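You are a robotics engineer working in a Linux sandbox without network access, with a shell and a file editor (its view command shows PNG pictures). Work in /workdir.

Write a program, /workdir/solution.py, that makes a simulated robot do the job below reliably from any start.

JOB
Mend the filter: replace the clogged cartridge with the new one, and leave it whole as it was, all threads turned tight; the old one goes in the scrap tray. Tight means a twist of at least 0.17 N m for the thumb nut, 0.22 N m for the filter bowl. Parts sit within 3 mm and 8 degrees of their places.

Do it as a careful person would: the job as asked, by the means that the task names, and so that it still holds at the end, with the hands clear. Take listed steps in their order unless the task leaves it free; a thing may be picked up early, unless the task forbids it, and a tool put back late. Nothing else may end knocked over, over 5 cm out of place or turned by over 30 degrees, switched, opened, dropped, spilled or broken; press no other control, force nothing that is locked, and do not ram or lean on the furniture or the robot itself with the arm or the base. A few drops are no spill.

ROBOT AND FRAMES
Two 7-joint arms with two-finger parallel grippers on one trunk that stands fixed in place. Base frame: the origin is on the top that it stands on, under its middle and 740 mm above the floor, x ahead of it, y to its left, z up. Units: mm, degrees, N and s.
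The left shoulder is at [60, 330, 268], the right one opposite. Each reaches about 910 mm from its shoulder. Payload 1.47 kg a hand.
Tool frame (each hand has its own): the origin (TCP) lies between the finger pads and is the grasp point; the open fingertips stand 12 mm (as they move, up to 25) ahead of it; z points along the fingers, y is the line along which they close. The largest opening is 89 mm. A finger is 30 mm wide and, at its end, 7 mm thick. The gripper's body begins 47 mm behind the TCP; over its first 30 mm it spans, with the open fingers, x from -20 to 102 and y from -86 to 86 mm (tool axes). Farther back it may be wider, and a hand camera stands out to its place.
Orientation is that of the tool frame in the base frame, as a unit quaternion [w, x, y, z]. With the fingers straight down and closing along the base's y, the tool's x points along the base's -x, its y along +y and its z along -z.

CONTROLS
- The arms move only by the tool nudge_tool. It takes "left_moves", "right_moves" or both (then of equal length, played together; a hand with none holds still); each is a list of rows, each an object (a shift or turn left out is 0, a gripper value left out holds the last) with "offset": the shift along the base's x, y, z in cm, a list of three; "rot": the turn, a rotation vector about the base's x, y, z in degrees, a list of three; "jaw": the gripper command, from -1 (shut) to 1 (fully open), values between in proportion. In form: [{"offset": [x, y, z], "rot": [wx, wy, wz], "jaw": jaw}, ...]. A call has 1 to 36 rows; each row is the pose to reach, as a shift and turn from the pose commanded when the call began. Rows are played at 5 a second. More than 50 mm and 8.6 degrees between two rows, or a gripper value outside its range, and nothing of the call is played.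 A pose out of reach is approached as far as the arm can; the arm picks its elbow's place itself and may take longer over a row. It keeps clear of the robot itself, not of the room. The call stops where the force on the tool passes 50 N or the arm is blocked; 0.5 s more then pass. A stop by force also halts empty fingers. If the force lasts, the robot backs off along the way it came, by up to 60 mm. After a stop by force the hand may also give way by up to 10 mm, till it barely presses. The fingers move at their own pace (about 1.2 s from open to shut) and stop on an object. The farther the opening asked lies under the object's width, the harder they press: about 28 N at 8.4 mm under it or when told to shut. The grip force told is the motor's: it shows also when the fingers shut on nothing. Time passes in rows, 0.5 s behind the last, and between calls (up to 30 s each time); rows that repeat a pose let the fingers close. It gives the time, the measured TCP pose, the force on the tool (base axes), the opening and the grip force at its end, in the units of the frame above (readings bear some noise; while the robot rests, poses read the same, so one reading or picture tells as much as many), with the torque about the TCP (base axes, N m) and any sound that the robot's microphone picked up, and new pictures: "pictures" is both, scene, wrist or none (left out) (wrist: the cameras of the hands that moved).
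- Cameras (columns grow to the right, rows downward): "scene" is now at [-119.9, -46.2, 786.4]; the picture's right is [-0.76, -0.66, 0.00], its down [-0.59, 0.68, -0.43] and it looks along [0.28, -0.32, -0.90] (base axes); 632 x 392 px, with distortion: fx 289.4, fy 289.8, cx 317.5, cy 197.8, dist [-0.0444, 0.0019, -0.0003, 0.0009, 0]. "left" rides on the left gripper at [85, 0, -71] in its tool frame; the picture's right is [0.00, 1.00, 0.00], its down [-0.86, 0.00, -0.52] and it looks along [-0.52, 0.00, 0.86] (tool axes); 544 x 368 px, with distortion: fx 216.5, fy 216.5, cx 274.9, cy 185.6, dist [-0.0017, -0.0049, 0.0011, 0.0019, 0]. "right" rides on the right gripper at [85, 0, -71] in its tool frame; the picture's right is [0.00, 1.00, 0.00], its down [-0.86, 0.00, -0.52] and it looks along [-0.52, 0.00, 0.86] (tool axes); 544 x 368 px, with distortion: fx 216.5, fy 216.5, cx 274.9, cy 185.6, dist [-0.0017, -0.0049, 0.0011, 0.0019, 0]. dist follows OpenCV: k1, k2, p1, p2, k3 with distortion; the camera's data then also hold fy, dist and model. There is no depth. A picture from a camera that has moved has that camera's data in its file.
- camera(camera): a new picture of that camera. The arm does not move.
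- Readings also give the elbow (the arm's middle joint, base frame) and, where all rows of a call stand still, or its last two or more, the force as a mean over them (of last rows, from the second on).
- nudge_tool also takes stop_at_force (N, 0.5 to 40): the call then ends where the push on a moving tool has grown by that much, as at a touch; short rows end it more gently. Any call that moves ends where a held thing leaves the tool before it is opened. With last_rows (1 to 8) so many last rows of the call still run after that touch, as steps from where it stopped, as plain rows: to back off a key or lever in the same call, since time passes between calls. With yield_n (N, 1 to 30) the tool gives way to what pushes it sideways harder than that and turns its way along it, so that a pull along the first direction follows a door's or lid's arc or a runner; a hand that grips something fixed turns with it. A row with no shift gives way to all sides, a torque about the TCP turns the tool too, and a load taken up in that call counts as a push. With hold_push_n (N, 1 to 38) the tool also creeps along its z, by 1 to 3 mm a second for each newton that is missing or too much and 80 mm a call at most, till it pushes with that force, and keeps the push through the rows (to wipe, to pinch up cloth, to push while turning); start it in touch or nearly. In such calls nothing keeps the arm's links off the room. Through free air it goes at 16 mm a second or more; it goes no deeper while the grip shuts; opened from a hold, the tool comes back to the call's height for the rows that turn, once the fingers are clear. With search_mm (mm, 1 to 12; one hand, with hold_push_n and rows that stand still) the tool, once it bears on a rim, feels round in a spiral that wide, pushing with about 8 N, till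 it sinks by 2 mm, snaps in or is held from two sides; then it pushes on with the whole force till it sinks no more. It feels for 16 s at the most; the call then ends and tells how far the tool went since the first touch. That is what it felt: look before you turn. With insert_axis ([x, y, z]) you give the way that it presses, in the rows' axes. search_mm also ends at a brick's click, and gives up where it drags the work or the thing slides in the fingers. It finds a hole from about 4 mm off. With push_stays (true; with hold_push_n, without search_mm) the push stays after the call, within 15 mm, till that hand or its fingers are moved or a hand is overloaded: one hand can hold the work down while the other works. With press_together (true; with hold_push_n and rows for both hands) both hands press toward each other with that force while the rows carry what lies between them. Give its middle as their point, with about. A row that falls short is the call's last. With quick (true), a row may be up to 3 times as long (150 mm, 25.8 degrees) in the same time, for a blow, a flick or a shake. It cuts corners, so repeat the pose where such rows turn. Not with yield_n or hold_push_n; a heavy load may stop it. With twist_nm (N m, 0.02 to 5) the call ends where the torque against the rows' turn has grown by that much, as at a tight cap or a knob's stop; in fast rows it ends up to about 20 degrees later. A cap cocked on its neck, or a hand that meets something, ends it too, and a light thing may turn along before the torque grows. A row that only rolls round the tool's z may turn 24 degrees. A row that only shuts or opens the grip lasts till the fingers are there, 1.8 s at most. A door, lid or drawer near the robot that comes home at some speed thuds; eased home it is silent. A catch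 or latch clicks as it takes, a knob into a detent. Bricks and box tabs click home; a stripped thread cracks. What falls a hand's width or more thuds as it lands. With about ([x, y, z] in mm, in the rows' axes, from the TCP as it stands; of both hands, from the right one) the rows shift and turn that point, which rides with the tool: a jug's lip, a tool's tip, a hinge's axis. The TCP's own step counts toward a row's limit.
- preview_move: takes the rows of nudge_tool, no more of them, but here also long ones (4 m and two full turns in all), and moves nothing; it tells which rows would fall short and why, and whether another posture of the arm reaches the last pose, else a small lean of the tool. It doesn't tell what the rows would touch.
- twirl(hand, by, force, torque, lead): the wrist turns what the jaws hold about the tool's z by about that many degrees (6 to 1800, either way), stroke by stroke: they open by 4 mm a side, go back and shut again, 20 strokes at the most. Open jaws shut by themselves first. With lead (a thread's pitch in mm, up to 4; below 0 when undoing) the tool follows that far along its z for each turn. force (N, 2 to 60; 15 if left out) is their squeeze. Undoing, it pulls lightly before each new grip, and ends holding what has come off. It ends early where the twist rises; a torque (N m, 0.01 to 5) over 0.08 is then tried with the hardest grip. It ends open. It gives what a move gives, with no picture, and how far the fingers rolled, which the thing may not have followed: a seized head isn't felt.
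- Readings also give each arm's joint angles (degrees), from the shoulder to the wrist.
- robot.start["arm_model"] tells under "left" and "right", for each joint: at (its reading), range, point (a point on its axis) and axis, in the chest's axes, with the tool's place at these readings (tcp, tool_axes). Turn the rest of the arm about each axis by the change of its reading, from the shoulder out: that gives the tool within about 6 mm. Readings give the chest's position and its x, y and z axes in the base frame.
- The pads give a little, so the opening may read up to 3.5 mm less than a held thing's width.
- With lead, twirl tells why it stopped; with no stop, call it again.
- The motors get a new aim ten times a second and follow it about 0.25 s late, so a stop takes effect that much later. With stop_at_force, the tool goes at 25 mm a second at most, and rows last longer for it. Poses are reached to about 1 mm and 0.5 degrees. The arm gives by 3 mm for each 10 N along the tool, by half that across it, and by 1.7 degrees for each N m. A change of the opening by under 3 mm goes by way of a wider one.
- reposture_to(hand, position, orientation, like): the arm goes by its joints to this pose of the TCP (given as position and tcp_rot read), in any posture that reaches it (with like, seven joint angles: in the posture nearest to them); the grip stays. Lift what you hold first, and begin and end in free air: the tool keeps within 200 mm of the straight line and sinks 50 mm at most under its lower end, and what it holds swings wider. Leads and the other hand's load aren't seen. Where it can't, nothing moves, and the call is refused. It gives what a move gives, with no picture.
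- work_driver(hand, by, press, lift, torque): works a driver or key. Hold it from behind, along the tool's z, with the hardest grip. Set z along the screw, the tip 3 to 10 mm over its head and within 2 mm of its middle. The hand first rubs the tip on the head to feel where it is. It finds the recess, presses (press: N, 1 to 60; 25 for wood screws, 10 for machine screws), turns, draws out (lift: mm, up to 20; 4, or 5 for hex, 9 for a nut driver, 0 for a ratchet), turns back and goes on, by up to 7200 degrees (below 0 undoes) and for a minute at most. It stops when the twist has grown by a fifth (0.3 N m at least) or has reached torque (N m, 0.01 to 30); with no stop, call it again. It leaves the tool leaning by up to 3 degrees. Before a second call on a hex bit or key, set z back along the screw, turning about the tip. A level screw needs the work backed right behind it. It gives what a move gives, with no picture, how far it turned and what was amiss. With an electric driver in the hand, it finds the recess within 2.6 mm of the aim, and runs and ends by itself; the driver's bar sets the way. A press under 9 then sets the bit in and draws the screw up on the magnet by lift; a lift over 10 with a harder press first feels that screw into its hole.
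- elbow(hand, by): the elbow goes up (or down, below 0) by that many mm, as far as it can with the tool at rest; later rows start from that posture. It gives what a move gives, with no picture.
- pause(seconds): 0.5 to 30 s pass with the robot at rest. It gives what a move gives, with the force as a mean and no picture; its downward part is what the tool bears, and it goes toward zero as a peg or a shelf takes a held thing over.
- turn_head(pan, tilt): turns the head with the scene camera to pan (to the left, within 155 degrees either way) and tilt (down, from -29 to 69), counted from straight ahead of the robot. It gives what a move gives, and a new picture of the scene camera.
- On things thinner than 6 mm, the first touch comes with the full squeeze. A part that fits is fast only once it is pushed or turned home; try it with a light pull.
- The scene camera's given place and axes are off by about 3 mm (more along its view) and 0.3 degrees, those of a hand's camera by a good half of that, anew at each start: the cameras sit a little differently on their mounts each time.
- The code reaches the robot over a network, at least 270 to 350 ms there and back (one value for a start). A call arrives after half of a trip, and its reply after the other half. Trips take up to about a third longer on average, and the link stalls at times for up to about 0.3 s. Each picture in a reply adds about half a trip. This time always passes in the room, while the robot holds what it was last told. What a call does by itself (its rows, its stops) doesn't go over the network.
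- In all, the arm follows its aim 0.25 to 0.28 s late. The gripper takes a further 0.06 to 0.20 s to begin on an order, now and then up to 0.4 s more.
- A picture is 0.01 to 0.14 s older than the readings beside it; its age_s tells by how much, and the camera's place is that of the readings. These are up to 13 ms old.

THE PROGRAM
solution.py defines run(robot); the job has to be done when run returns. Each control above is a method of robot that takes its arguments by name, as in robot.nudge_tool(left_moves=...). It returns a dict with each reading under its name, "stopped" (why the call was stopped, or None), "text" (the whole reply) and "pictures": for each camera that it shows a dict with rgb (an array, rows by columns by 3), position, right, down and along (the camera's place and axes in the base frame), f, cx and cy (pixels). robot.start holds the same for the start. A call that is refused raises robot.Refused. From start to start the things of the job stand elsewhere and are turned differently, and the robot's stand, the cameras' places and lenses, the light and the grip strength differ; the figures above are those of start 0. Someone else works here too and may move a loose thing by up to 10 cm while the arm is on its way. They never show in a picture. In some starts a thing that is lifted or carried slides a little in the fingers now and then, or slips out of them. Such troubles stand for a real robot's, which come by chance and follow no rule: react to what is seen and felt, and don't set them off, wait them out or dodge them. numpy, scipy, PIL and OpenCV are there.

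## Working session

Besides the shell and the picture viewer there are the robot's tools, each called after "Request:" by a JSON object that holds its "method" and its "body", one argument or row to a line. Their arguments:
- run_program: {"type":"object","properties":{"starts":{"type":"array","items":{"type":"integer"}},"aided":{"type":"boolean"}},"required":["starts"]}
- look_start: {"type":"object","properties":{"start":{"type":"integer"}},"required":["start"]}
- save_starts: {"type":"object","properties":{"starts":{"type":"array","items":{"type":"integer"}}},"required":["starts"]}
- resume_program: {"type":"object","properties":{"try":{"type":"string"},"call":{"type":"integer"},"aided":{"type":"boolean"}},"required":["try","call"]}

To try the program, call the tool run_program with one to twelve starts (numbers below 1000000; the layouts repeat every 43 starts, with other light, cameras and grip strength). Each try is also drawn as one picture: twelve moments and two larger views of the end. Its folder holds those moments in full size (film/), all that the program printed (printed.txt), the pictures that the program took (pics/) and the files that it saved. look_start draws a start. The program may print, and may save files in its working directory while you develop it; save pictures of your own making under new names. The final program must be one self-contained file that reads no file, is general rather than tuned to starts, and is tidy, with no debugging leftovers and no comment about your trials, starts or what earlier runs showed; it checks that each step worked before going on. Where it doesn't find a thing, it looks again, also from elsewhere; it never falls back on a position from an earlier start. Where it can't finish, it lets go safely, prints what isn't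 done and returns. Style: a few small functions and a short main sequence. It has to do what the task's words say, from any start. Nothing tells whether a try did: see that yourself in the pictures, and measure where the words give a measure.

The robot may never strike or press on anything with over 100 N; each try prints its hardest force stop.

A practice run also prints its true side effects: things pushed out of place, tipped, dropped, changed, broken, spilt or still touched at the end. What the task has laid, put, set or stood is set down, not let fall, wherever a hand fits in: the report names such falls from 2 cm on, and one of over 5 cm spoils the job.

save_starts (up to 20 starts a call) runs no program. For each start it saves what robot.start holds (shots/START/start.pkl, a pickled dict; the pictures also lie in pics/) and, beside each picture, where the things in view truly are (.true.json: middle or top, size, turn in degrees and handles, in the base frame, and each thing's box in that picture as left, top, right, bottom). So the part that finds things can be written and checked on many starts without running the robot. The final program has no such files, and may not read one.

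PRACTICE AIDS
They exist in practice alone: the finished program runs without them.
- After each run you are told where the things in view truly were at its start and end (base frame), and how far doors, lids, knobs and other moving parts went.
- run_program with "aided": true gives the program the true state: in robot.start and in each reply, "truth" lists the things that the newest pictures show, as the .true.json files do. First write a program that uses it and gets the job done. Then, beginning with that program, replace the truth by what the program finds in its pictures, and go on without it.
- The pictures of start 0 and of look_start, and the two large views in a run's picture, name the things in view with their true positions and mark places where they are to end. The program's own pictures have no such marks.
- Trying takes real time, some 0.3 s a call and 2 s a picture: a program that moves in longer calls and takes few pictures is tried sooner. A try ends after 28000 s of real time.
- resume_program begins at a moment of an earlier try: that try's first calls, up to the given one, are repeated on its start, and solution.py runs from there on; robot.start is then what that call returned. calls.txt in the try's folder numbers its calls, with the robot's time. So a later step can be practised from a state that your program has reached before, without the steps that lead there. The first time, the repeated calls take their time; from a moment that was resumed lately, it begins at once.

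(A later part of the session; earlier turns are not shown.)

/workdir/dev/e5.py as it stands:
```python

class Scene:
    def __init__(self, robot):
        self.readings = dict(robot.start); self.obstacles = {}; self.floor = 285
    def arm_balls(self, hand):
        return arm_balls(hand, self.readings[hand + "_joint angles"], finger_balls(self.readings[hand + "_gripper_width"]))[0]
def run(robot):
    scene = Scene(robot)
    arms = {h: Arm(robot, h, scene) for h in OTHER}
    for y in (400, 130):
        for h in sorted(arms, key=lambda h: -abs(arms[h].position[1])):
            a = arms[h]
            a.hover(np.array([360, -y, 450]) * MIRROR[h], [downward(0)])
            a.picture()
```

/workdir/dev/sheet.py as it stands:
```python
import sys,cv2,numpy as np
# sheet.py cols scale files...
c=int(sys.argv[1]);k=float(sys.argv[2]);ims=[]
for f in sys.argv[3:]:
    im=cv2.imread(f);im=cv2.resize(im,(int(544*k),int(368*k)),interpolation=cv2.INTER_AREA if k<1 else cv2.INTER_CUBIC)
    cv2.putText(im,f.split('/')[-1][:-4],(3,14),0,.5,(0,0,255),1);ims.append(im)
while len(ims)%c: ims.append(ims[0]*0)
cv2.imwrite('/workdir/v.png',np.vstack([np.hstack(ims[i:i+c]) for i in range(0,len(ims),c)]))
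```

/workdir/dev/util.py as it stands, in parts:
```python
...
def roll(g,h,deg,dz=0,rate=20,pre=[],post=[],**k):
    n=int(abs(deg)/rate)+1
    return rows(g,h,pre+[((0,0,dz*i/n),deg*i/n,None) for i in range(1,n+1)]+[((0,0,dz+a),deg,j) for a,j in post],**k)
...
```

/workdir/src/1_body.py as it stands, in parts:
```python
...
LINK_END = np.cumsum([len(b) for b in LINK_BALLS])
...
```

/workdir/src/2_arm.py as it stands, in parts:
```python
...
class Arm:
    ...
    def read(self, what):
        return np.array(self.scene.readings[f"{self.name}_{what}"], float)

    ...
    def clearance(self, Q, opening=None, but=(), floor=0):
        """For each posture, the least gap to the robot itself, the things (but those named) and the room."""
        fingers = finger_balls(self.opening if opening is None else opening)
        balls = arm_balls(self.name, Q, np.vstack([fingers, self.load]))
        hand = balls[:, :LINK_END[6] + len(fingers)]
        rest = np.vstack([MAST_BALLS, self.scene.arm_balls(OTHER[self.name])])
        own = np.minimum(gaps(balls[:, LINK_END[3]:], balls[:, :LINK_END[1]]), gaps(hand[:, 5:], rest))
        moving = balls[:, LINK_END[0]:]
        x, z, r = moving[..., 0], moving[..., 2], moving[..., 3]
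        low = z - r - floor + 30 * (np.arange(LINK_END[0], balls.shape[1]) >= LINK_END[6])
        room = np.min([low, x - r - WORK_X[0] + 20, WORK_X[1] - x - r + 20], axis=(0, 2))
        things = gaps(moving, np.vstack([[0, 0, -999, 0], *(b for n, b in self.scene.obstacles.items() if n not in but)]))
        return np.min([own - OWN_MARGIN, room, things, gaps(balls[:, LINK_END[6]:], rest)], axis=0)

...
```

Request:
{"method": "run_program", "body": {
  "starts": [0,1,3,5,8,12,14,15,16,17,20,24],
  "aided": true
}}

```text
start 0: the program crashed; ended at 0 s after 0 calls; force stops 0; side effects: none; picture: runs/010_start0/film.png
truly, at the start (base frame, mm): new cartridge middle [109.0, 79.0, 35.0], turned 99.0 degrees; seal plate middle [0.0, -170.0, 137.0], turned 90.0 degrees; thumb nut middle [0.0, -170.0, 149.0], turned 90.0 degrees; filter bowl middle [0.0, -170.0, 109.0], turned 90.0 degrees; clogged cartridge middle [0.0, -170.0, 97.0], turned 90.0 degrees; scrap tray top [0.0, -500.0, 4.0], turned 90.0 degrees
truly, at the end (base frame, mm): new cartridge middle [109.0, 79.0, 35.0], turned 99.0 degrees; seal plate middle [0.0, -170.0, 137.0], turned 90.0 degrees; thumb nut middle [0.0, -170.0, 149.0], turned 90.0 degrees; filter bowl middle [0.0, -170.0, 109.0], turned 90.0 degrees; clogged cartridge middle [0.0, -170.0, 97.0], turned 90.0 degrees; scrap tray top [0.0, -500.0, 4.0], turned 90.0 degrees
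Traceback (most recent call last):
  File "solution.py", line 359, in run
    try: real_run(LOG)
         ~~~~~~~~^^^^^
  File "solution.py", line 313, in run
    a.hover(np.array([360, -y, 450]) * MIRROR[h], [downward(0)])
    ~~~~~~~^^^^^^^^^^^^^^^^^^^^^^^^^^^^^^^^^^^^^^^^^^^^^^^^^^^^^
  File "solution.py", line 293, in hover
    self.travel(q)
    ~~~~~~~~~~~^^^
  File "solution.py", line 286, in travel
    raise Trouble(f"the {self.name} arm finds no clear way")
<run_path>.Trouble: the right arm finds no clear way

start 1: the program crashed; ended at 0 s after 0 calls; force stops 0; side effects: none; picture: runs/010_start1/film.png
truly, at the start (base frame, mm): new cartridge middle [235.0, 207.0, 35.0], turned 140.0 degrees; seal plate middle [150.0, 180.0, 137.0], turned 90.0 degrees; thumb nut middle [150.0, 180.0, 149.0], turned 90.0 degrees; filter bowl middle [150.0, 180.0, 109.0], turned 90.0 degrees; clogged cartridge middle [150.0, 180.0, 97.0], turned 90.0 degrees; scrap tray top [150.0, -150.0, 4.0], turned 90.0 degrees
truly, at the end (base frame, mm): new cartridge middle [235.0, 207.0, 35.0], turned 140.0 degrees; seal plate middle [150.0, 180.0, 137.0], turned 90.0 degrees; thumb nut middle [150.0, 180.0, 149.0], turned 90.0 degrees; filter bowl middle [150.0, 180.0, 109.0], turned 90.0 degrees; clogged cartridge middle [150.0, 180.0, 97.0], turned 90.0 degrees; scrap tray top [150.0, -150.0, 4.0], turned 90.0 degrees
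Traceback (most recent call last):
  File "solution.py", line 359, in run
    try: real_run(LOG)
         ~~~~~~~~^^^^^
  File "solution.py", line 313, in run
    a.hover(np.array([360, -y, 450]) * MIRROR[h], [downward(0)])
    ~~~~~~~^^^^^^^^^^^^^^^^^^^^^^^^^^^^^^^^^^^^^^^^^^^^^^^^^^^^^
  File "solution.py", line 293, in hover
    self.travel(q)
    ~~~~~~~~~~~^^^
  File "solution.py", line 286, in travel
    raise Trouble(f"the {self.name} arm finds no clear way")
<run_path>.Trouble: the left arm finds no clear way

start 3: the program crashed; ended at 0 s after 0 calls; force stops 0; side effects: none; picture: runs/010_start3/film.png
truly, at the start (base frame, mm): new cartridge middle [121.0, 7.0, 35.0], turned -127.0 degrees; seal plate middle [100.0, 170.0, 137.0], turned -90.0 degrees; thumb nut middle [100.0, 170.0, 149.0], turned -90.0 degrees; filter bowl middle [100.0, 170.0, 109.0], turned -90.0 degrees; clogged cartridge middle [100.0, 170.0, 97.0], turned -90.0 degrees; scrap tray top [100.0, 500.0, 4.0], turned -90.0 degrees; leaflet middle [360.0, -172.0, 133.0], turned -81.0 degrees; scrap tray middle [100.0, 500.0, 20.0], turned -90.0 degrees
truly, at the end (base frame, mm): new cartridge middle [121.0, 7.0, 35.0], turned -127.0 degrees; seal plate middle [100.0, 170.0, 137.0], turned -90.0 degrees; thumb nut middle [100.0, 170.0, 149.0], turned -90.0 degrees; filter bowl middle [100.0, 170.0, 109.0], turned -90.0 degrees; clogged cartridge middle [100.0, 170.0, 97.0], turned -90.0 degrees; scrap tray top [100.0, 500.0, 4.0], turned -90.0 degrees; leaflet middle [360.0, -172.0, 133.0], turned -81.0 degrees; scrap tray middle [100.0, 500.0, 20.0], turned -90.0 degrees
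Traceback (most recent call last):
  File "solution.py", line 359, in run
    try: real_run(LOG)
         ~~~~~~~~^^^^^
  File "solution.py", line 313, in run
    a.hover(np.array([360, -y, 450]) * MIRROR[h], [downward(0)])
    ~~~~~~~^^^^^^^^^^^^^^^^^^^^^^^^^^^^^^^^^^^^^^^^^^^^^^^^^^^^^
  File "solution.py", line 293, in hover
    self.travel(q)
    ~~~~~~~~~~~^^^
  File "solution.py", line 286, in travel
    raise Trouble(f"the {self.name} arm finds no clear way")
<run_path>.Trouble: the left arm finds no clear way

start 5: the program crashed; ended at 0 s after 0 calls; force stops 0; side effects: none; picture: runs/010_start5/film.png
truly, at the start (base frame, mm): new cartridge middle [416.0, -52.0, 35.0], turned 163.0 degrees; seal plate middle [350.0, -220.0, 137.0], turned 90.0 degrees; thumb nut middle [350.0, -220.0, 149.0], turned 90.0 degrees; filter bowl middle [350.0, -220.0, 109.0], turned 90.0 degrees; clogged cartridge middle [350.0, -220.0, 97.0], turned 90.0 degrees; scrap tray top [350.0, -550.0, 4.0], turned 90.0 degrees; leaflet middle [186.0, -9.0, 133.0], turned 88.0 degrees; scrap tray middle [350.0, -550.0, 20.0], turned 90.0 degrees
truly, at the end (base frame, mm): new cartridge middle [416.0, -52.0, 35.0], turned 163.0 degrees; seal plate middle [350.0, -220.0, 137.0], turned 90.0 degrees; thumb nut middle [350.0, -220.0, 149.0], turned 90.0 degrees; filter bowl middle [350.0, -220.0, 109.0], turned 90.0 degrees; clogged cartridge middle [350.0, -220.0, 97.0], turned 90.0 degrees; scrap tray top [350.0, -550.0, 4.0], turned 90.0 degrees; leaflet middle [186.0, -9.0, 133.0], turned 88.0 degrees; scrap tray middle [350.0, -550.0, 20.0], turned 90.0 degrees
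Traceback (most recent call last):
  File "solution.py", line 359, in run
    try: real_run(LOG)
         ~~~~~~~~^^^^^
  File "solution.py", line 313, in run
    a.hover(np.array([360, -y, 450]) * MIRROR[h], [downward(0)])
    ~~~~~~~^^^^^^^^^^^^^^^^^^^^^^^^^^^^^^^^^^^^^^^^^^^^^^^^^^^^^
  File "solution.py", line 293, in hover
    self.travel(q)
    ~~~~~~~~~~~^^^
  File "solution.py", line 286, in travel
    raise Trouble(f"the {self.name} arm finds no clear way")
<run_path>.Trouble: the right arm finds no clear way

start 8: the program crashed; ended at 0 s after 0 calls; force stops 0; side effects: none; picture: runs/010_start8/film.png
truly, at the start (base frame, mm): new cartridge middle [210.0, 358.0, 35.0], turned -82.0 degrees; thumb nut middle [150.0, 180.0, 149.0], turned 90.0 degrees; filter bowl middle [150.0, 180.0, 109.0], turned 90.0 degrees; clogged cartridge middle [150.0, 180.0, 97.0], turned 90.0 degrees; scrap tray top [150.0, -150.0, 4.0], turned 90.0 degrees; scrap tray middle [150.0, -150.0, 20.0], turned 90.0 degrees
truly, at the end (base frame, mm): new cartridge middle [210.0, 358.0, 35.0], turned -82.0 degrees; thumb nut middle [150.0, 180.0, 149.0], turned 90.0 degrees; filter bowl middle [150.0, 180.0, 109.0], turned 90.0 degrees; clogged cartridge middle [150.0, 180.0, 97.0], turned 90.0 degrees; scrap tray top [150.0, -150.0, 4.0], turned 90.0 degrees; scrap tray middle [150.0, -150.0, 20.0], turned 90.0 degrees
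Traceback (most recent call last):
  File "solution.py", line 359, in run
    try: real_run(LOG)
         ~~~~~~~~^^^^^
  File "solution.py", line 313, in run
    a.hover(np.array([360, -y, 450]) * MIRROR[h], [downward(0)])
    ~~~~~~~^^^^^^^^^^^^^^^^^^^^^^^^^^^^^^^^^^^^^^^^^^^^^^^^^^^^^
  File "solution.py", line 293, in hover
    self.travel(q)
    ~~~~~~~~~~~^^^
  File "solution.py", line 286, in travel
    raise Trouble(f"the {self.name} arm finds no clear way")
<run_path>.Trouble: the left arm finds no clear way

start 12: the program crashed; ended at 0 s after 0 calls; force stops 0; side effects: none; picture: runs/010_start12/film.png
truly, at the start (base frame, mm): new cartridge middle [207.0, -50.0, 35.0], turned -54.0 degrees; seal plate middle [150.0, -220.0, 137.0], turned 90.0 degrees; thumb nut middle [150.0, -220.0, 149.0], turned 90.0 degrees; filter bowl middle [150.0, -220.0, 109.0], turned 90.0 degrees; clogged cartridge middle [150.0, -220.0, 97.0], turned 90.0 degrees; scrap tray top [150.0, -550.0, 4.0], turned 90.0 degrees; scrap tray middle [150.0, -550.0, 20.0], turned 90.0 degrees
truly, at the end (base frame, mm): new cartridge middle [207.0, -50.0, 35.0], turned -54.0 degrees; seal plate middle [150.0, -220.0, 137.0], turned 90.0 degrees; thumb nut middle [150.0, -220.0, 149.0], turned 90.0 degrees; filter bowl middle [150.0, -220.0, 109.0], turned 90.0 degrees; clogged cartridge middle [150.0, -220.0, 97.0], turned 90.0 degrees; scrap tray top [150.0, -550.0, 4.0], turned 90.0 degrees; scrap tray middle [150.0, -550.0, 20.0], turned 90.0 degrees
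Traceback (most recent call last):
  File "solution.py", line 359, in run
    try: real_run(LOG)
         ~~~~~~~~^^^^^
  File "solution.py", line 313, in run
    a.hover(np.array([360, -y, 450]) * MIRROR[h], [downward(0)])
    ~~~~~~~^^^^^^^^^^^^^^^^^^^^^^^^^^^^^^^^^^^^^^^^^^^^^^^^^^^^^
  File "solution.py", line 293, in hover
    self.travel(q)
    ~~~~~~~~~~~^^^
  File "solution.py", line 286, in travel
    raise Trouble(f"the {self.name} arm finds no clear way")
<run_path>.Trouble: the right arm finds no clear way

start 14: the program crashed; ended at 0 s after 0 calls; force stops 0; side effects: none; picture: runs/010_start14/film.png
truly, at the start (base frame, mm): new cartridge middle [127.0, -7.0, 35.0], turned 57.0 degrees; seal plate middle [150.0, 220.0, 137.0], turned -90.0 degrees; thumb nut middle [150.0, 220.0, 149.0], turned -90.0 degrees; filter bowl middle [150.0, 220.0, 109.0], turned -90.0 degrees; clogged cartridge middle [150.0, 220.0, 97.0], turned -90.0 degrees; leaflet middle [416.0, -133.0, 133.0], turned -96.0 degrees; scrap tray middle [150.0, 550.0, 20.0], turned -90.0 degrees
truly, at the end (base frame, mm): new cartridge middle [127.0, -7.0, 35.0], turned 57.0 degrees; seal plate middle [150.0, 220.0, 137.0], turned -90.0 degrees; thumb nut middle [150.0, 220.0, 149.0], turned -90.0 degrees; filter bowl middle [150.0, 220.0, 109.0], turned -90.0 degrees; clogged cartridge middle [150.0, 220.0, 97.0], turned -90.0 degrees; leaflet middle [416.0, -133.0, 133.0], turned -96.0 degrees; scrap tray middle [150.0, 550.0, 20.0], turned -90.0 degrees
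Traceback (most recent call last):
  File "solution.py", line 359, in run
    try: real_run(LOG)
         ~~~~~~~~^^^^^
  File "solution.py", line 313, in run
    a.hover(np.array([360, -y, 450]) * MIRROR[h], [downward(0)])
    ~~~~~~~^^^^^^^^^^^^^^^^^^^^^^^^^^^^^^^^^^^^^^^^^^^^^^^^^^^^^
  File "solution.py", line 293, in hover
    self.travel(q)
    ~~~~~~~~~~~^^^
  File "solution.py", line 286, in travel
    raise Trouble(f"the {self.name} arm finds no clear way")
<run_path>.Trouble: the left arm finds no clear way

start 15: the program crashed; ended at 0 s after 0 calls; force stops 0; side effects: none; picture: runs/010_start15/film.png
truly, at the start (base frame, mm): new cartridge middle [224.0, -450.0, 35.0], turned -77.0 degrees; seal plate middle [150.0, -180.0, 137.0], turned -90.0 degrees; thumb nut middle [150.0, -180.0, 149.0], turned -90.0 degrees; filter bowl middle [150.0, -180.0, 109.0], turned -90.0 degrees; clogged cartridge middle [150.0, -180.0, 97.0], turned -90.0 degrees; scrap tray top [150.0, 150.0, 4.0], turned -90.0 degrees; leaflet middle [398.0, -390.0, 133.0], turned -79.0 degrees
truly, at the end (base frame, mm): new cartridge middle [224.0, -450.0, 35.0], turned -77.0 degrees; seal plate middle [150.0, -180.0, 137.0], turned -90.0 degrees; thumb nut middle [150.0, -180.0, 149.0], turned -90.0 degrees; filter bowl middle [150.0, -180.0, 109.0], turned -90.0 degrees; clogged cartridge middle [150.0, -180.0, 97.0], turned -90.0 degrees; scrap tray top [150.0, 150.0, 4.0], turned -90.0 degrees; leaflet middle [398.0, -390.0, 133.0], turned -79.0 degrees
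Traceback (most recent call last):
  File "solution.py", line 359, in run
    try: real_run(LOG)
         ~~~~~~~~^^^^^
  File "solution.py", line 313, in run
    a.hover(np.array([360, -y, 450]) * MIRROR[h], [downward(0)])
    ~~~~~~~^^^^^^^^^^^^^^^^^^^^^^^^^^^^^^^^^^^^^^^^^^^^^^^^^^^^^
  File "solution.py", line 293, in hover
    self.travel(q)
    ~~~~~~~~~~~^^^
  File "solution.py", line 286, in travel
    raise Trouble(f"the {self.name} arm finds no clear way")
<run_path>.Trouble: the right arm finds no clear way

start 16: the program crashed; ended at 0 s after 0 calls; force stops 0; side effects: none; picture: runs/010_start16/film.png
truly, at the start (base frame, mm): new cartridge middle [254.0, -229.0, 35.0], turned -178.0 degrees; seal plate middle [150.0, -180.0, 137.0], turned -90.0 degrees; thumb nut middle [150.0, -180.0, 149.0], turned -90.0 degrees; filter bowl middle [150.0, -180.0, 109.0], turned -90.0 degrees; clogged cartridge middle [150.0, -180.0, 97.0], turned -90.0 degrees; scrap tray top [150.0, 150.0, 4.0], turned -90.0 degrees; leaflet middle [427.0, -485.0, 133.0], turned -81.0 degrees
truly, at the end (base frame, mm): new cartridge middle [254.0, -229.0, 35.0], turned -178.0 degrees; seal plate middle [150.0, -180.0, 137.0], turned -90.0 degrees; thumb nut middle [150.0, -180.0, 149.0], turned -90.0 degrees; filter bowl middle [150.0, -180.0, 109.0], turned -90.0 degrees; clogged cartridge middle [150.0, -180.0, 97.0], turned -90.0 degrees; scrap tray top [150.0, 150.0, 4.0], turned -90.0 degrees; leaflet middle [427.0, -485.0, 133.0], turned -81.0 degrees
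Traceback (most recent call last):
  File "solution.py", line 359, in run
    try: real_run(LOG)
         ~~~~~~~~^^^^^
  File "solution.py", line 313, in run
    a.hover(np.array([360, -y, 450]) * MIRROR[h], [downward(0)])
    ~~~~~~~^^^^^^^^^^^^^^^^^^^^^^^^^^^^^^^^^^^^^^^^^^^^^^^^^^^^^
  File "solution.py", line 293, in hover
    self.travel(q)
    ~~~~~~~~~~~^^^
  File "solution.py", line 286, in travel
    raise Trouble(f"the {self.name} arm finds no clear way")
<run_path>.Trouble: the right arm finds no clear way

start 17: the program crashed; ended at 0 s after 0 calls; force stops 0; side effects: none; picture: runs/010_start17/film.png
truly, at the start (base frame, mm): new cartridge middle [109.0, -86.0, 35.0], turned 27.0 degrees; seal plate middle [100.0, 170.0, 137.0], turned -90.0 degrees; thumb nut middle [100.0, 170.0, 149.0], turned -90.0 degrees; filter bowl middle [100.0, 170.0, 109.0], turned -90.0 degrees; clogged cartridge middle [100.0, 170.0, 97.0], turned -90.0 degrees; scrap tray top [100.0, 500.0, 4.0], turned -90.0 degrees; leaflet middle [321.0, 6.0, 133.0], turned -107.0 degrees
truly, at the end (base frame, mm): new cartridge middle [109.0, -86.0, 35.0], turned 27.0 degrees; seal plate middle [100.0, 170.0, 137.0], turned -90.0 degrees; thumb nut middle [100.0, 170.0, 149.0], turned -90.0 degrees; filter bowl middle [100.0, 170.0, 109.0], turned -90.0 degrees; clogged cartridge middle [100.0, 170.0, 97.0], turned -90.0 degrees; scrap tray top [100.0, 500.0, 4.0], turned -90.0 degrees; leaflet middle [321.0, 6.0, 133.0], turned -107.0 degrees
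Traceback (most recent call last):
  File "solution.py", line 359, in run
    try: real_run(LOG)
         ~~~~~~~~^^^^^
  File "solution.py", line 313, in run
    a.hover(np.array([360, -y, 450]) * MIRROR[h], [downward(0)])
    ~~~~~~~^^^^^^^^^^^^^^^^^^^^^^^^^^^^^^^^^^^^^^^^^^^^^^^^^^^^^
  File "solution.py", line 293, in hover
    self.travel(q)
    ~~~~~~~~~~~^^^
  File "solution.py", line 286, in travel
    raise Trouble(f"the {self.name} arm finds no clear way")
<run_path>.Trouble: the left arm finds no clear way

start 20: the program crashed; ended at 0 s after 0 calls; force stops 0; side effects: none; picture: runs/010_start20/film.png
truly, at the start (base frame, mm): new cartridge middle [71.0, -102.0, 35.0], turned 161.0 degrees; filter bowl middle [150.0, -180.0, 109.0], turned -90.0 degrees; clogged cartridge middle [150.0, -180.0, 97.0], turned -90.0 degrees; leaflet middle [410.0, -365.0, 133.0], turned -102.0 degrees; scrap tray middle [150.0, 150.0, 20.0], turned -90.0 degrees
truly, at the end (base frame, mm): new cartridge middle [71.0, -102.0, 35.0], turned 161.0 degrees; filter bowl middle [150.0, -180.0, 109.0], turned -90.0 degrees; clogged cartridge middle [150.0, -180.0, 97.0], turned -90.0 degrees; leaflet middle [410.0, -365.0, 133.0], turned -102.0 degrees; scrap tray middle [150.0, 150.0, 20.0], turned -90.0 degrees
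Traceback (most recent call last):
  File "solution.py", line 359, in run
    try: real_run(LOG)
         ~~~~~~~~^^^^^
  File "solution.py", line 313, in run
    a.hover(np.array([360, -y, 450]) * MIRROR[h], [downward(0)])
    ~~~~~~~^^^^^^^^^^^^^^^^^^^^^^^^^^^^^^^^^^^^^^^^^^^^^^^^^^^^^
  File "solution.py", line 293, in hover
    self.travel(q)
    ~~~~~~~~~~~^^^
  File "solution.py", line 286, in travel
    raise Trouble(f"the {self.name} arm finds no clear way")
<run_path>.Trouble: the right arm finds no clear way

start 24: the program crashed; ended at 0 s after 0 calls; force stops 0; side effects: none; picture: runs/010_start24/film.png
truly, at the start (base frame, mm): new cartridge middle [126.0, 69.0, 35.0], turned -173.0 degrees; seal plate middle [200.0, -220.0, 137.0], turned 90.0 degrees; thumb nut middle [200.0, -220.0, 149.0], turned 90.0 degrees; filter bowl middle [200.0, -220.0, 109.0], turned 90.0 degrees; clogged cartridge middle [200.0, -220.0, 97.0], turned 90.0 degrees; scrap tray middle [200.0, -550.0, 20.0], turned 90.0 degrees
truly, at the end (base frame, mm): new cartridge middle [126.0, 69.0, 35.0], turned -173.0 degrees; seal plate middle [200.0, -220.0, 137.0], turned 90.0 degrees; thumb nut middle [200.0, -220.0, 149.0], turned 90.0 degrees; filter bowl middle [200.0, -220.0, 109.0], turned 90.0 degrees; clogged cartridge middle [200.0, -220.0, 97.0], turned 90.0 degrees; scrap tray middle [200.0, -550.0, 20.0], turned 90.0 degrees
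Traceback (most recent call last):
  File "solution.py", line 359, in run
    try: real_run(LOG)
         ~~~~~~~~^^^^^
  File "solution.py", line 313, in run
    a.hover(np.array([360, -y, 450]) * MIRROR[h], [downward(0)])
    ~~~~~~~^^^^^^^^^^^^^^^^^^^^^^^^^^^^^^^^^^^^^^^^^^^^^^^^^^^^^
  File "solution.py", line 293, in hover
    self.travel(q)
    ~~~~~~~~~~~^^^
  File "solution.py", line 286, in travel
    raise Trouble(f"the {self.name} arm finds no clear way")
<run_path>.Trouble: the right arm finds no clear way
```

```bash
cd /workdir; python3 - <<'E'
s=open('src/2_arm.py').read()
s=s.replace('''        low = z - r - floor + 30 * (np.arange(LINK_END[0], balls.shape[1]) >= LINK_END[6])
''','''        index = np.arange(LINK_END[0], balls.shape[1])
        low = z - r - floor * (index >= LINK_END[3]) + 30 * (index >= LINK_END[6])
''')
open('src/2_arm.py','w').write(s)
E
cat > dev/fake.py <<'E'
import pickle, numpy as np, json
from scipy.spatial.transform import Rotation
def truth(s):
    T={}
    for c in ['scene','left','right']:
        for t in json.load(open(f'/workdir/shots/{s}/pics/000_{c}.true.json'))['things']: T[t['name']]=t
    return T
class Fake:
    class Refused(Exception): pass
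    def __init__(s,start,G):
        s.G=G; s.start=pickle.load(open(f'/workdir/shots/{start}/start.pkl','rb')); s.now={k:v for k,v in s.start.items()}; s.n=0; s.trace=[]
    def set(s,h,q):
        (p,),(R,)=s.G['tool_poses'](h,q)
        s.now.update({h+'_joint angles':list(q),h+'_position':list(p),h+'_tcp_rot':list(np.roll(Rotation.from_matrix(R).as_quat(),1))}); s.n+=1
        s.trace.append((h,np.round(q).astype(int).tolist(),np.round(p).astype(int).tolist(),int(np.degrees(np.arccos(np.clip(-R[2,2],-1,1))))))
        return dict(s.now,stopped=None,pictures={})
    def reposture_to(s,hand,position,orientation,like): return s.set(hand,np.array(like))
    def camera(s,camera): return dict(s.now,pictures={camera:None})
    def nudge_tool(s,left_moves=None,right_moves=None,**k):
        h='left' if left_moves else 'right'; rows=left_moves or right_moves; assert len(rows)<=36
        q=np.array(s.now[h+'_joint angles']); (p0,),(R0,)=s.G['tool_poses'](h,q)
        for r in rows:
            p=p0+np.array(r['offset'])*10; R=Rotation.from_rotvec(r['rot'],degrees=True).as_matrix()@R0
            for it in range(6):
                P,RR=s.G['tool_poses'](h,np.vstack([q,q+np.eye(7)*.01]))
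                e=np.c_[p-P,Rotation.from_matrix(R@RR.transpose(0,2,1)).as_rotvec()*300]
                J=(e[0]-e[1:]).T/.01
                q=np.clip(q+np.linalg.lstsq(J,e[0],rcond=1e-3)[0].clip(-15,15),s.G['JOINT_MIN']-5,s.G['JOINT_MAX']+5)
            if 'jaw' in r: s.now[h+'_gripper_width']=(r['jaw']+1)*44.5
        return s.set(h,q)
E
cat src/1_body.py src/2_arm.py dev/e5.py > /tmp/s.py; python3 - <<'E'
import sys,time; sys.path.insert(0,'/workdir/dev')
from fake import *
G={}; exec(open('/tmp/s.py').read(),G)
for s in range(30):
    r=Fake(s,G); t=time.time(); G['run'](r); print(s,r.n,round(time.time()-t,1),max(x[3] for x in r.trace),end=' | ')
print(); [print(x) for x in r.trace]
E
```

```text
0 7 0.3 0 | 1 7 0.2 1 | 2 7 0.2 1 | 3 7 0.2 1 | 4 7 0.2 1 | 5 6 0.2 1 | 6 7 0.2 1 | 7 7 0.2 0 | 8 7 0.2 0 | 9 7 0.2 1 | 10 7 0.2 1 | 11 7 0.2 1 | 12 7 0.2 1 | 13 7 0.2 1 | 14 7 0.2 0 | 15 7 0.2 1 | 16 7 0.2 3 | 17 7 0.2 1 | 18 7 0.2 2 | 19 7 0.2 1 | 20 7 0.2 1 | 21 7 0.2 1 | 22 7 0.2 1 | 23 7 0.2 1 | 24 7 0.2 1 | 25 7 0.2 1 | 26 7 0.2 1 | 27 7 0.2 1 | 28 7 0.2 2 | 29 7 0.2 1 | 
('right', [-44, -34, 18, 111, 10, 101, 63], [347, -401, 433], 0)
('right', [-32, -28, 12, 106, 6, 102, -20], [360, -400, 450], 0)
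('left', [19, -13, 0, 103, -1, 90, -71], [446, 205, 394], 1)
('left', [-5, -28, -5, 106, -3, 102, -10], [360, 400, 450], 0)
('right', [-6, -23, 11, 102, 5, 101, 5], [389, -271, 451], 0)
('right', [19, -18, 11, 98, 4, 100, 30], [360, -130, 450], 0)
('left', [19, -18, 11, 98, 4, 100, 30], [360, 130, 450], 0)
```

```bash
cd /workdir; cat src/1_body.py src/2_arm.py dev/e5.py dev/log.py > solution.py
```

```text
(no output)
```

Request:
{"method": "run_program", "body": {
  "starts": [1,3,5,8,15,17],
  "aided": true
}}

```text
start 1: the program ran to its end; ended at 18 s after 11 calls; force stops 0; side effects: none; picture: runs/011_start1/film.png
truly, at the start (base frame, mm): new cartridge middle [235.0, 207.0, 35.0], turned 140.0 degrees; seal plate middle [150.0, 180.0, 137.0], turned 90.0 degrees; thumb nut middle [150.0, 180.0, 149.0], turned 90.0 degrees; filter bowl middle [150.0, 180.0, 109.0], turned 90.0 degrees; clogged cartridge middle [150.0, 180.0, 97.0], turned 90.0 degrees; scrap tray top [150.0, -150.0, 4.0], turned 90.0 degrees
truly, at the end (base frame, mm): new cartridge middle [235.0, 207.0, 35.0], turned 140.0 degrees; seal plate middle [150.0, 180.0, 137.0], turned 90.0 degrees; thumb nut middle [150.0, 180.0, 149.0], turned 90.0 degrees; filter bowl middle [150.0, 180.0, 109.0], turned 90.0 degrees; clogged cartridge middle [150.0, 180.0, 97.0], turned 90.0 degrees; scrap tray top [150.0, -150.0, 4.0], turned 90.0 degrees

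start 3: the program ran to its end; ended at 19 s after 11 calls; force stops 0; side effects: none; picture: runs/011_start3/film.png
truly, at the start (base frame, mm): new cartridge middle [121.0, 7.0, 35.0], turned -127.0 degrees; seal plate middle [100.0, 170.0, 137.0], turned -90.0 degrees; thumb nut middle [100.0, 170.0, 149.0], turned -90.0 degrees; filter bowl middle [100.0, 170.0, 109.0], turned -90.0 degrees; clogged cartridge middle [100.0, 170.0, 97.0], turned -90.0 degrees; scrap tray top [100.0, 500.0, 4.0], turned -90.0 degrees; leaflet middle [360.0, -172.0, 133.0], turned -81.0 degrees; scrap tray middle [100.0, 500.0, 20.0], turned -90.0 degrees
truly, at the end (base frame, mm): new cartridge middle [121.0, 7.0, 35.0], turned -127.0 degrees; seal plate middle [100.0, 170.0, 137.0], turned -90.0 degrees; thumb nut middle [100.0, 170.0, 149.0], turned -90.0 degrees; filter bowl middle [100.0, 170.0, 109.0], turned -90.0 degrees; clogged cartridge middle [100.0, 170.0, 97.0], turned -90.0 degrees; scrap tray top [100.0, 500.0, 4.0], turned -90.0 degrees; leaflet middle [360.0, -172.0, 133.0], turned -81.0 degrees

start 5: the program ran to its end; ended at 17 s after 10 calls; force stops 0; side effects: none; picture: runs/011_start5/film.png
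truly, at the start (base frame, mm): new cartridge middle [416.0, -52.0, 35.0], turned 163.0 degrees; seal plate middle [350.0, -220.0, 137.0], turned 90.0 degrees; thumb nut middle [350.0, -220.0, 149.0], turned 90.0 degrees; filter bowl middle [350.0, -220.0, 109.0], turned 90.0 degrees; clogged cartridge middle [350.0, -220.0, 97.0], turned 90.0 degrees; scrap tray top [350.0, -550.0, 4.0], turned 90.0 degrees; leaflet middle [186.0, -9.0, 133.0], turned 88.0 degrees; scrap tray middle [350.0, -550.0, 20.0], turned 90.0 degrees
truly, at the end (base frame, mm): new cartridge middle [416.0, -52.0, 35.0], turned 163.0 degrees; seal plate middle [350.0, -220.0, 137.0], turned 90.0 degrees; thumb nut middle [350.0, -220.0, 149.0], turned 90.0 degrees; filter bowl middle [350.0, -220.0, 109.0], turned 90.0 degrees; clogged cartridge middle [350.0, -220.0, 97.0], turned 90.0 degrees; scrap tray top [350.0, -550.0, 4.0], turned 90.0 degrees; leaflet middle [186.0, -9.0, 133.0], turned 88.0 degrees

start 8: the program ran to its end; ended at 19 s after 11 calls; force stops 0; side effects: none; picture: runs/011_start8/film.png
truly, at the start (base frame, mm): new cartridge middle [210.0, 358.0, 35.0], turned -82.0 degrees; thumb nut middle [150.0, 180.0, 149.0], turned 90.0 degrees; filter bowl middle [150.0, 180.0, 109.0], turned 90.0 degrees; clogged cartridge middle [150.0, 180.0, 97.0], turned 90.0 degrees; scrap tray top [150.0, -150.0, 4.0], turned 90.0 degrees; scrap tray middle [150.0, -150.0, 20.0], turned 90.0 degrees
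truly, at the end (base frame, mm): new cartridge middle [210.0, 358.0, 35.0], turned -82.0 degrees; seal plate middle [150.0, 180.0, 137.0], turned 90.0 degrees; thumb nut middle [150.0, 180.0, 149.0], turned 90.0 degrees; filter bowl middle [150.0, 180.0, 109.0], turned 90.0 degrees; clogged cartridge middle [150.0, 180.0, 97.0], turned 90.0 degrees; scrap tray top [150.0, -150.0, 4.0], turned 90.0 degrees

start 15: the program ran to its end; ended at 17 s after 11 calls; force stops 0; side effects: none; picture: runs/011_start15/film.png
truly, at the start (base frame, mm): new cartridge middle [224.0, -450.0, 35.0], turned -77.0 degrees; seal plate middle [150.0, -180.0, 137.0], turned -90.0 degrees; thumb nut middle [150.0, -180.0, 149.0], turned -90.0 degrees; filter bowl middle [150.0, -180.0, 109.0], turned -90.0 degrees; clogged cartridge middle [150.0, -180.0, 97.0], turned -90.0 degrees; scrap tray top [150.0, 150.0, 4.0], turned -90.0 degrees; leaflet middle [398.0, -390.0, 133.0], turned -79.0 degrees
truly, at the end (base frame, mm): new cartridge middle [224.0, -450.0, 35.0], turned -77.0 degrees; seal plate middle [150.0, -180.0, 137.0], turned -90.0 degrees; thumb nut middle [150.0, -180.0, 149.0], turned -90.0 degrees; filter bowl middle [150.0, -180.0, 109.0], turned -90.0 degrees; clogged cartridge middle [150.0, -180.0, 97.0], turned -90.0 degrees; scrap tray top [150.0, 150.0, 4.0], turned -90.0 degrees

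start 17: the program ran to its end; ended at 18 s after 11 calls; force stops 0; side effects: none; picture: runs/011_start17/film.png
truly, at the start (base frame, mm): new cartridge middle [109.0, -86.0, 35.0], turned 27.0 degrees; seal plate middle [100.0, 170.0, 137.0], turned -90.0 degrees; thumb nut middle [100.0, 170.0, 149.0], turned -90.0 degrees; filter bowl middle [100.0, 170.0, 109.0], turned -90.0 degrees; clogged cartridge middle [100.0, 170.0, 97.0], turned -90.0 degrees; scrap tray top [100.0, 500.0, 4.0], turned -90.0 degrees; leaflet middle [321.0, 6.0, 133.0], turned -107.0 degrees
truly, at the end (base frame, mm): new cartridge middle [109.0, -86.0, 35.0], turned 27.0 degrees; seal plate middle [100.0, 170.0, 137.0], turned -90.0 degrees; thumb nut middle [100.0, 170.0, 149.0], turned -90.0 degrees; filter bowl middle [100.0, 170.0, 109.0], turned -90.0 degrees; clogged cartridge middle [100.0, 170.0, 97.0], turned -90.0 degrees; scrap tray top [100.0, 500.0, 4.0], turned -90.0 degrees; leaflet middle [321.0, 6.0, 133.0], turned -107.0 degrees
```

```bash
cd /workdir; cut -c1-200 runs/011_start5/log.txt; python3 dev/sheet.py 4 .7 $(for s in 1 3 5 8 15 17; do ls runs/011_start$s/pics/*.png | grep -v 000_; done)
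```

```text
1 t2 r repose<travel<hover [ 274.4 -339.2  426.1] yaw88 tilt1 F [ 0.2 -0.3  0.6] Tz 0.01 w 88.8 0.0 q [26, -48, -12, 121, -11, 106, -73] qerr0    
2 t5 r repose<travel<hover [ 360. -400.  450.] yaw-0 tilt0 F [-0.7  0.4 -0.4] Tz 0.02 w 88.8 0.1 q [-4, -27, -6, 106, -3, 102, -10] qerr0    
3 camera right picture [('new c', [416.0, -52.0, 35.0], 163.0, 0), ('seal ', [350.0, -220.0, 137.0], 90.0, 0), ('thumb', [350.0, -220.0, 149.0], 90.0, 0), ('filte', [350.0, -220.0, 109.0], 90.0, 0), (
4 t8 l repose<travel<hover [438.8 211.  425.2] yaw-90 tilt1 F [-0.1 -0.2 -0.5] Tz -0.02 w 88.8 0.1 q [20, -13, -1, 98, -2, 95, -71] qerr1    
5 t10 l repose<travel<hover [359.8 400.  450.2] yaw0 tilt0 F [ 0.4  0.  -0.5] Tz 0.0 w 88.8 0.1 q [-5, -28, -6, 106, -2, 102, -10] qerr0    
6 camera left picture [('new c', [416.0, -52.0, 35.0], 163.0, 0), ('seal ', [350.0, -220.0, 137.0], 90.0, 0), ('thumb', [350.0, -220.0, 149.0], 90.0, 0), ('filte', [350.0, -220.0, 109.0], 90.0, 0), ('
7 t13 l repose<travel<hover [360.6 130.5 450.4] yaw-0 tilt0 F [-0.8  0.1  0.6] Tz 0.01 w 88.8 0.0 q [18, -18, 11, 98, 4, 100, 30] qerr0    
8 camera left picture [('new c', [416.0, -52.0, 35.0], 163.0, 0), ('seal ', [350.0, -220.0, 137.0], 90.0, 0), ('thumb', [350.0, -220.0, 149.0], 90.0, 0), ('filte', [350.0, -220.0, 109.0], 90.0, 0), ('
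9 t16 r repose<travel<hover [ 360.2 -130.9  449.9] yaw-0 tilt0 F [ 1.  -0.1  0.6] Tz 0.02 w 88.8 0.1 q [18, -18, 12, 98, 4, 100, 30] qerr1    
10 camera right picture [('new c', [416.0, -52.0, 35.0], 163.0, 0), ('seal ', [350.0, -220.0, 137.0], 90.0, 0), ('thumb', [350.0, -220.0, 149.0], 90.0, 0), ('filte', [350.0, -220.0, 109.0], 90.0, 0), 
cpu 0.3
```

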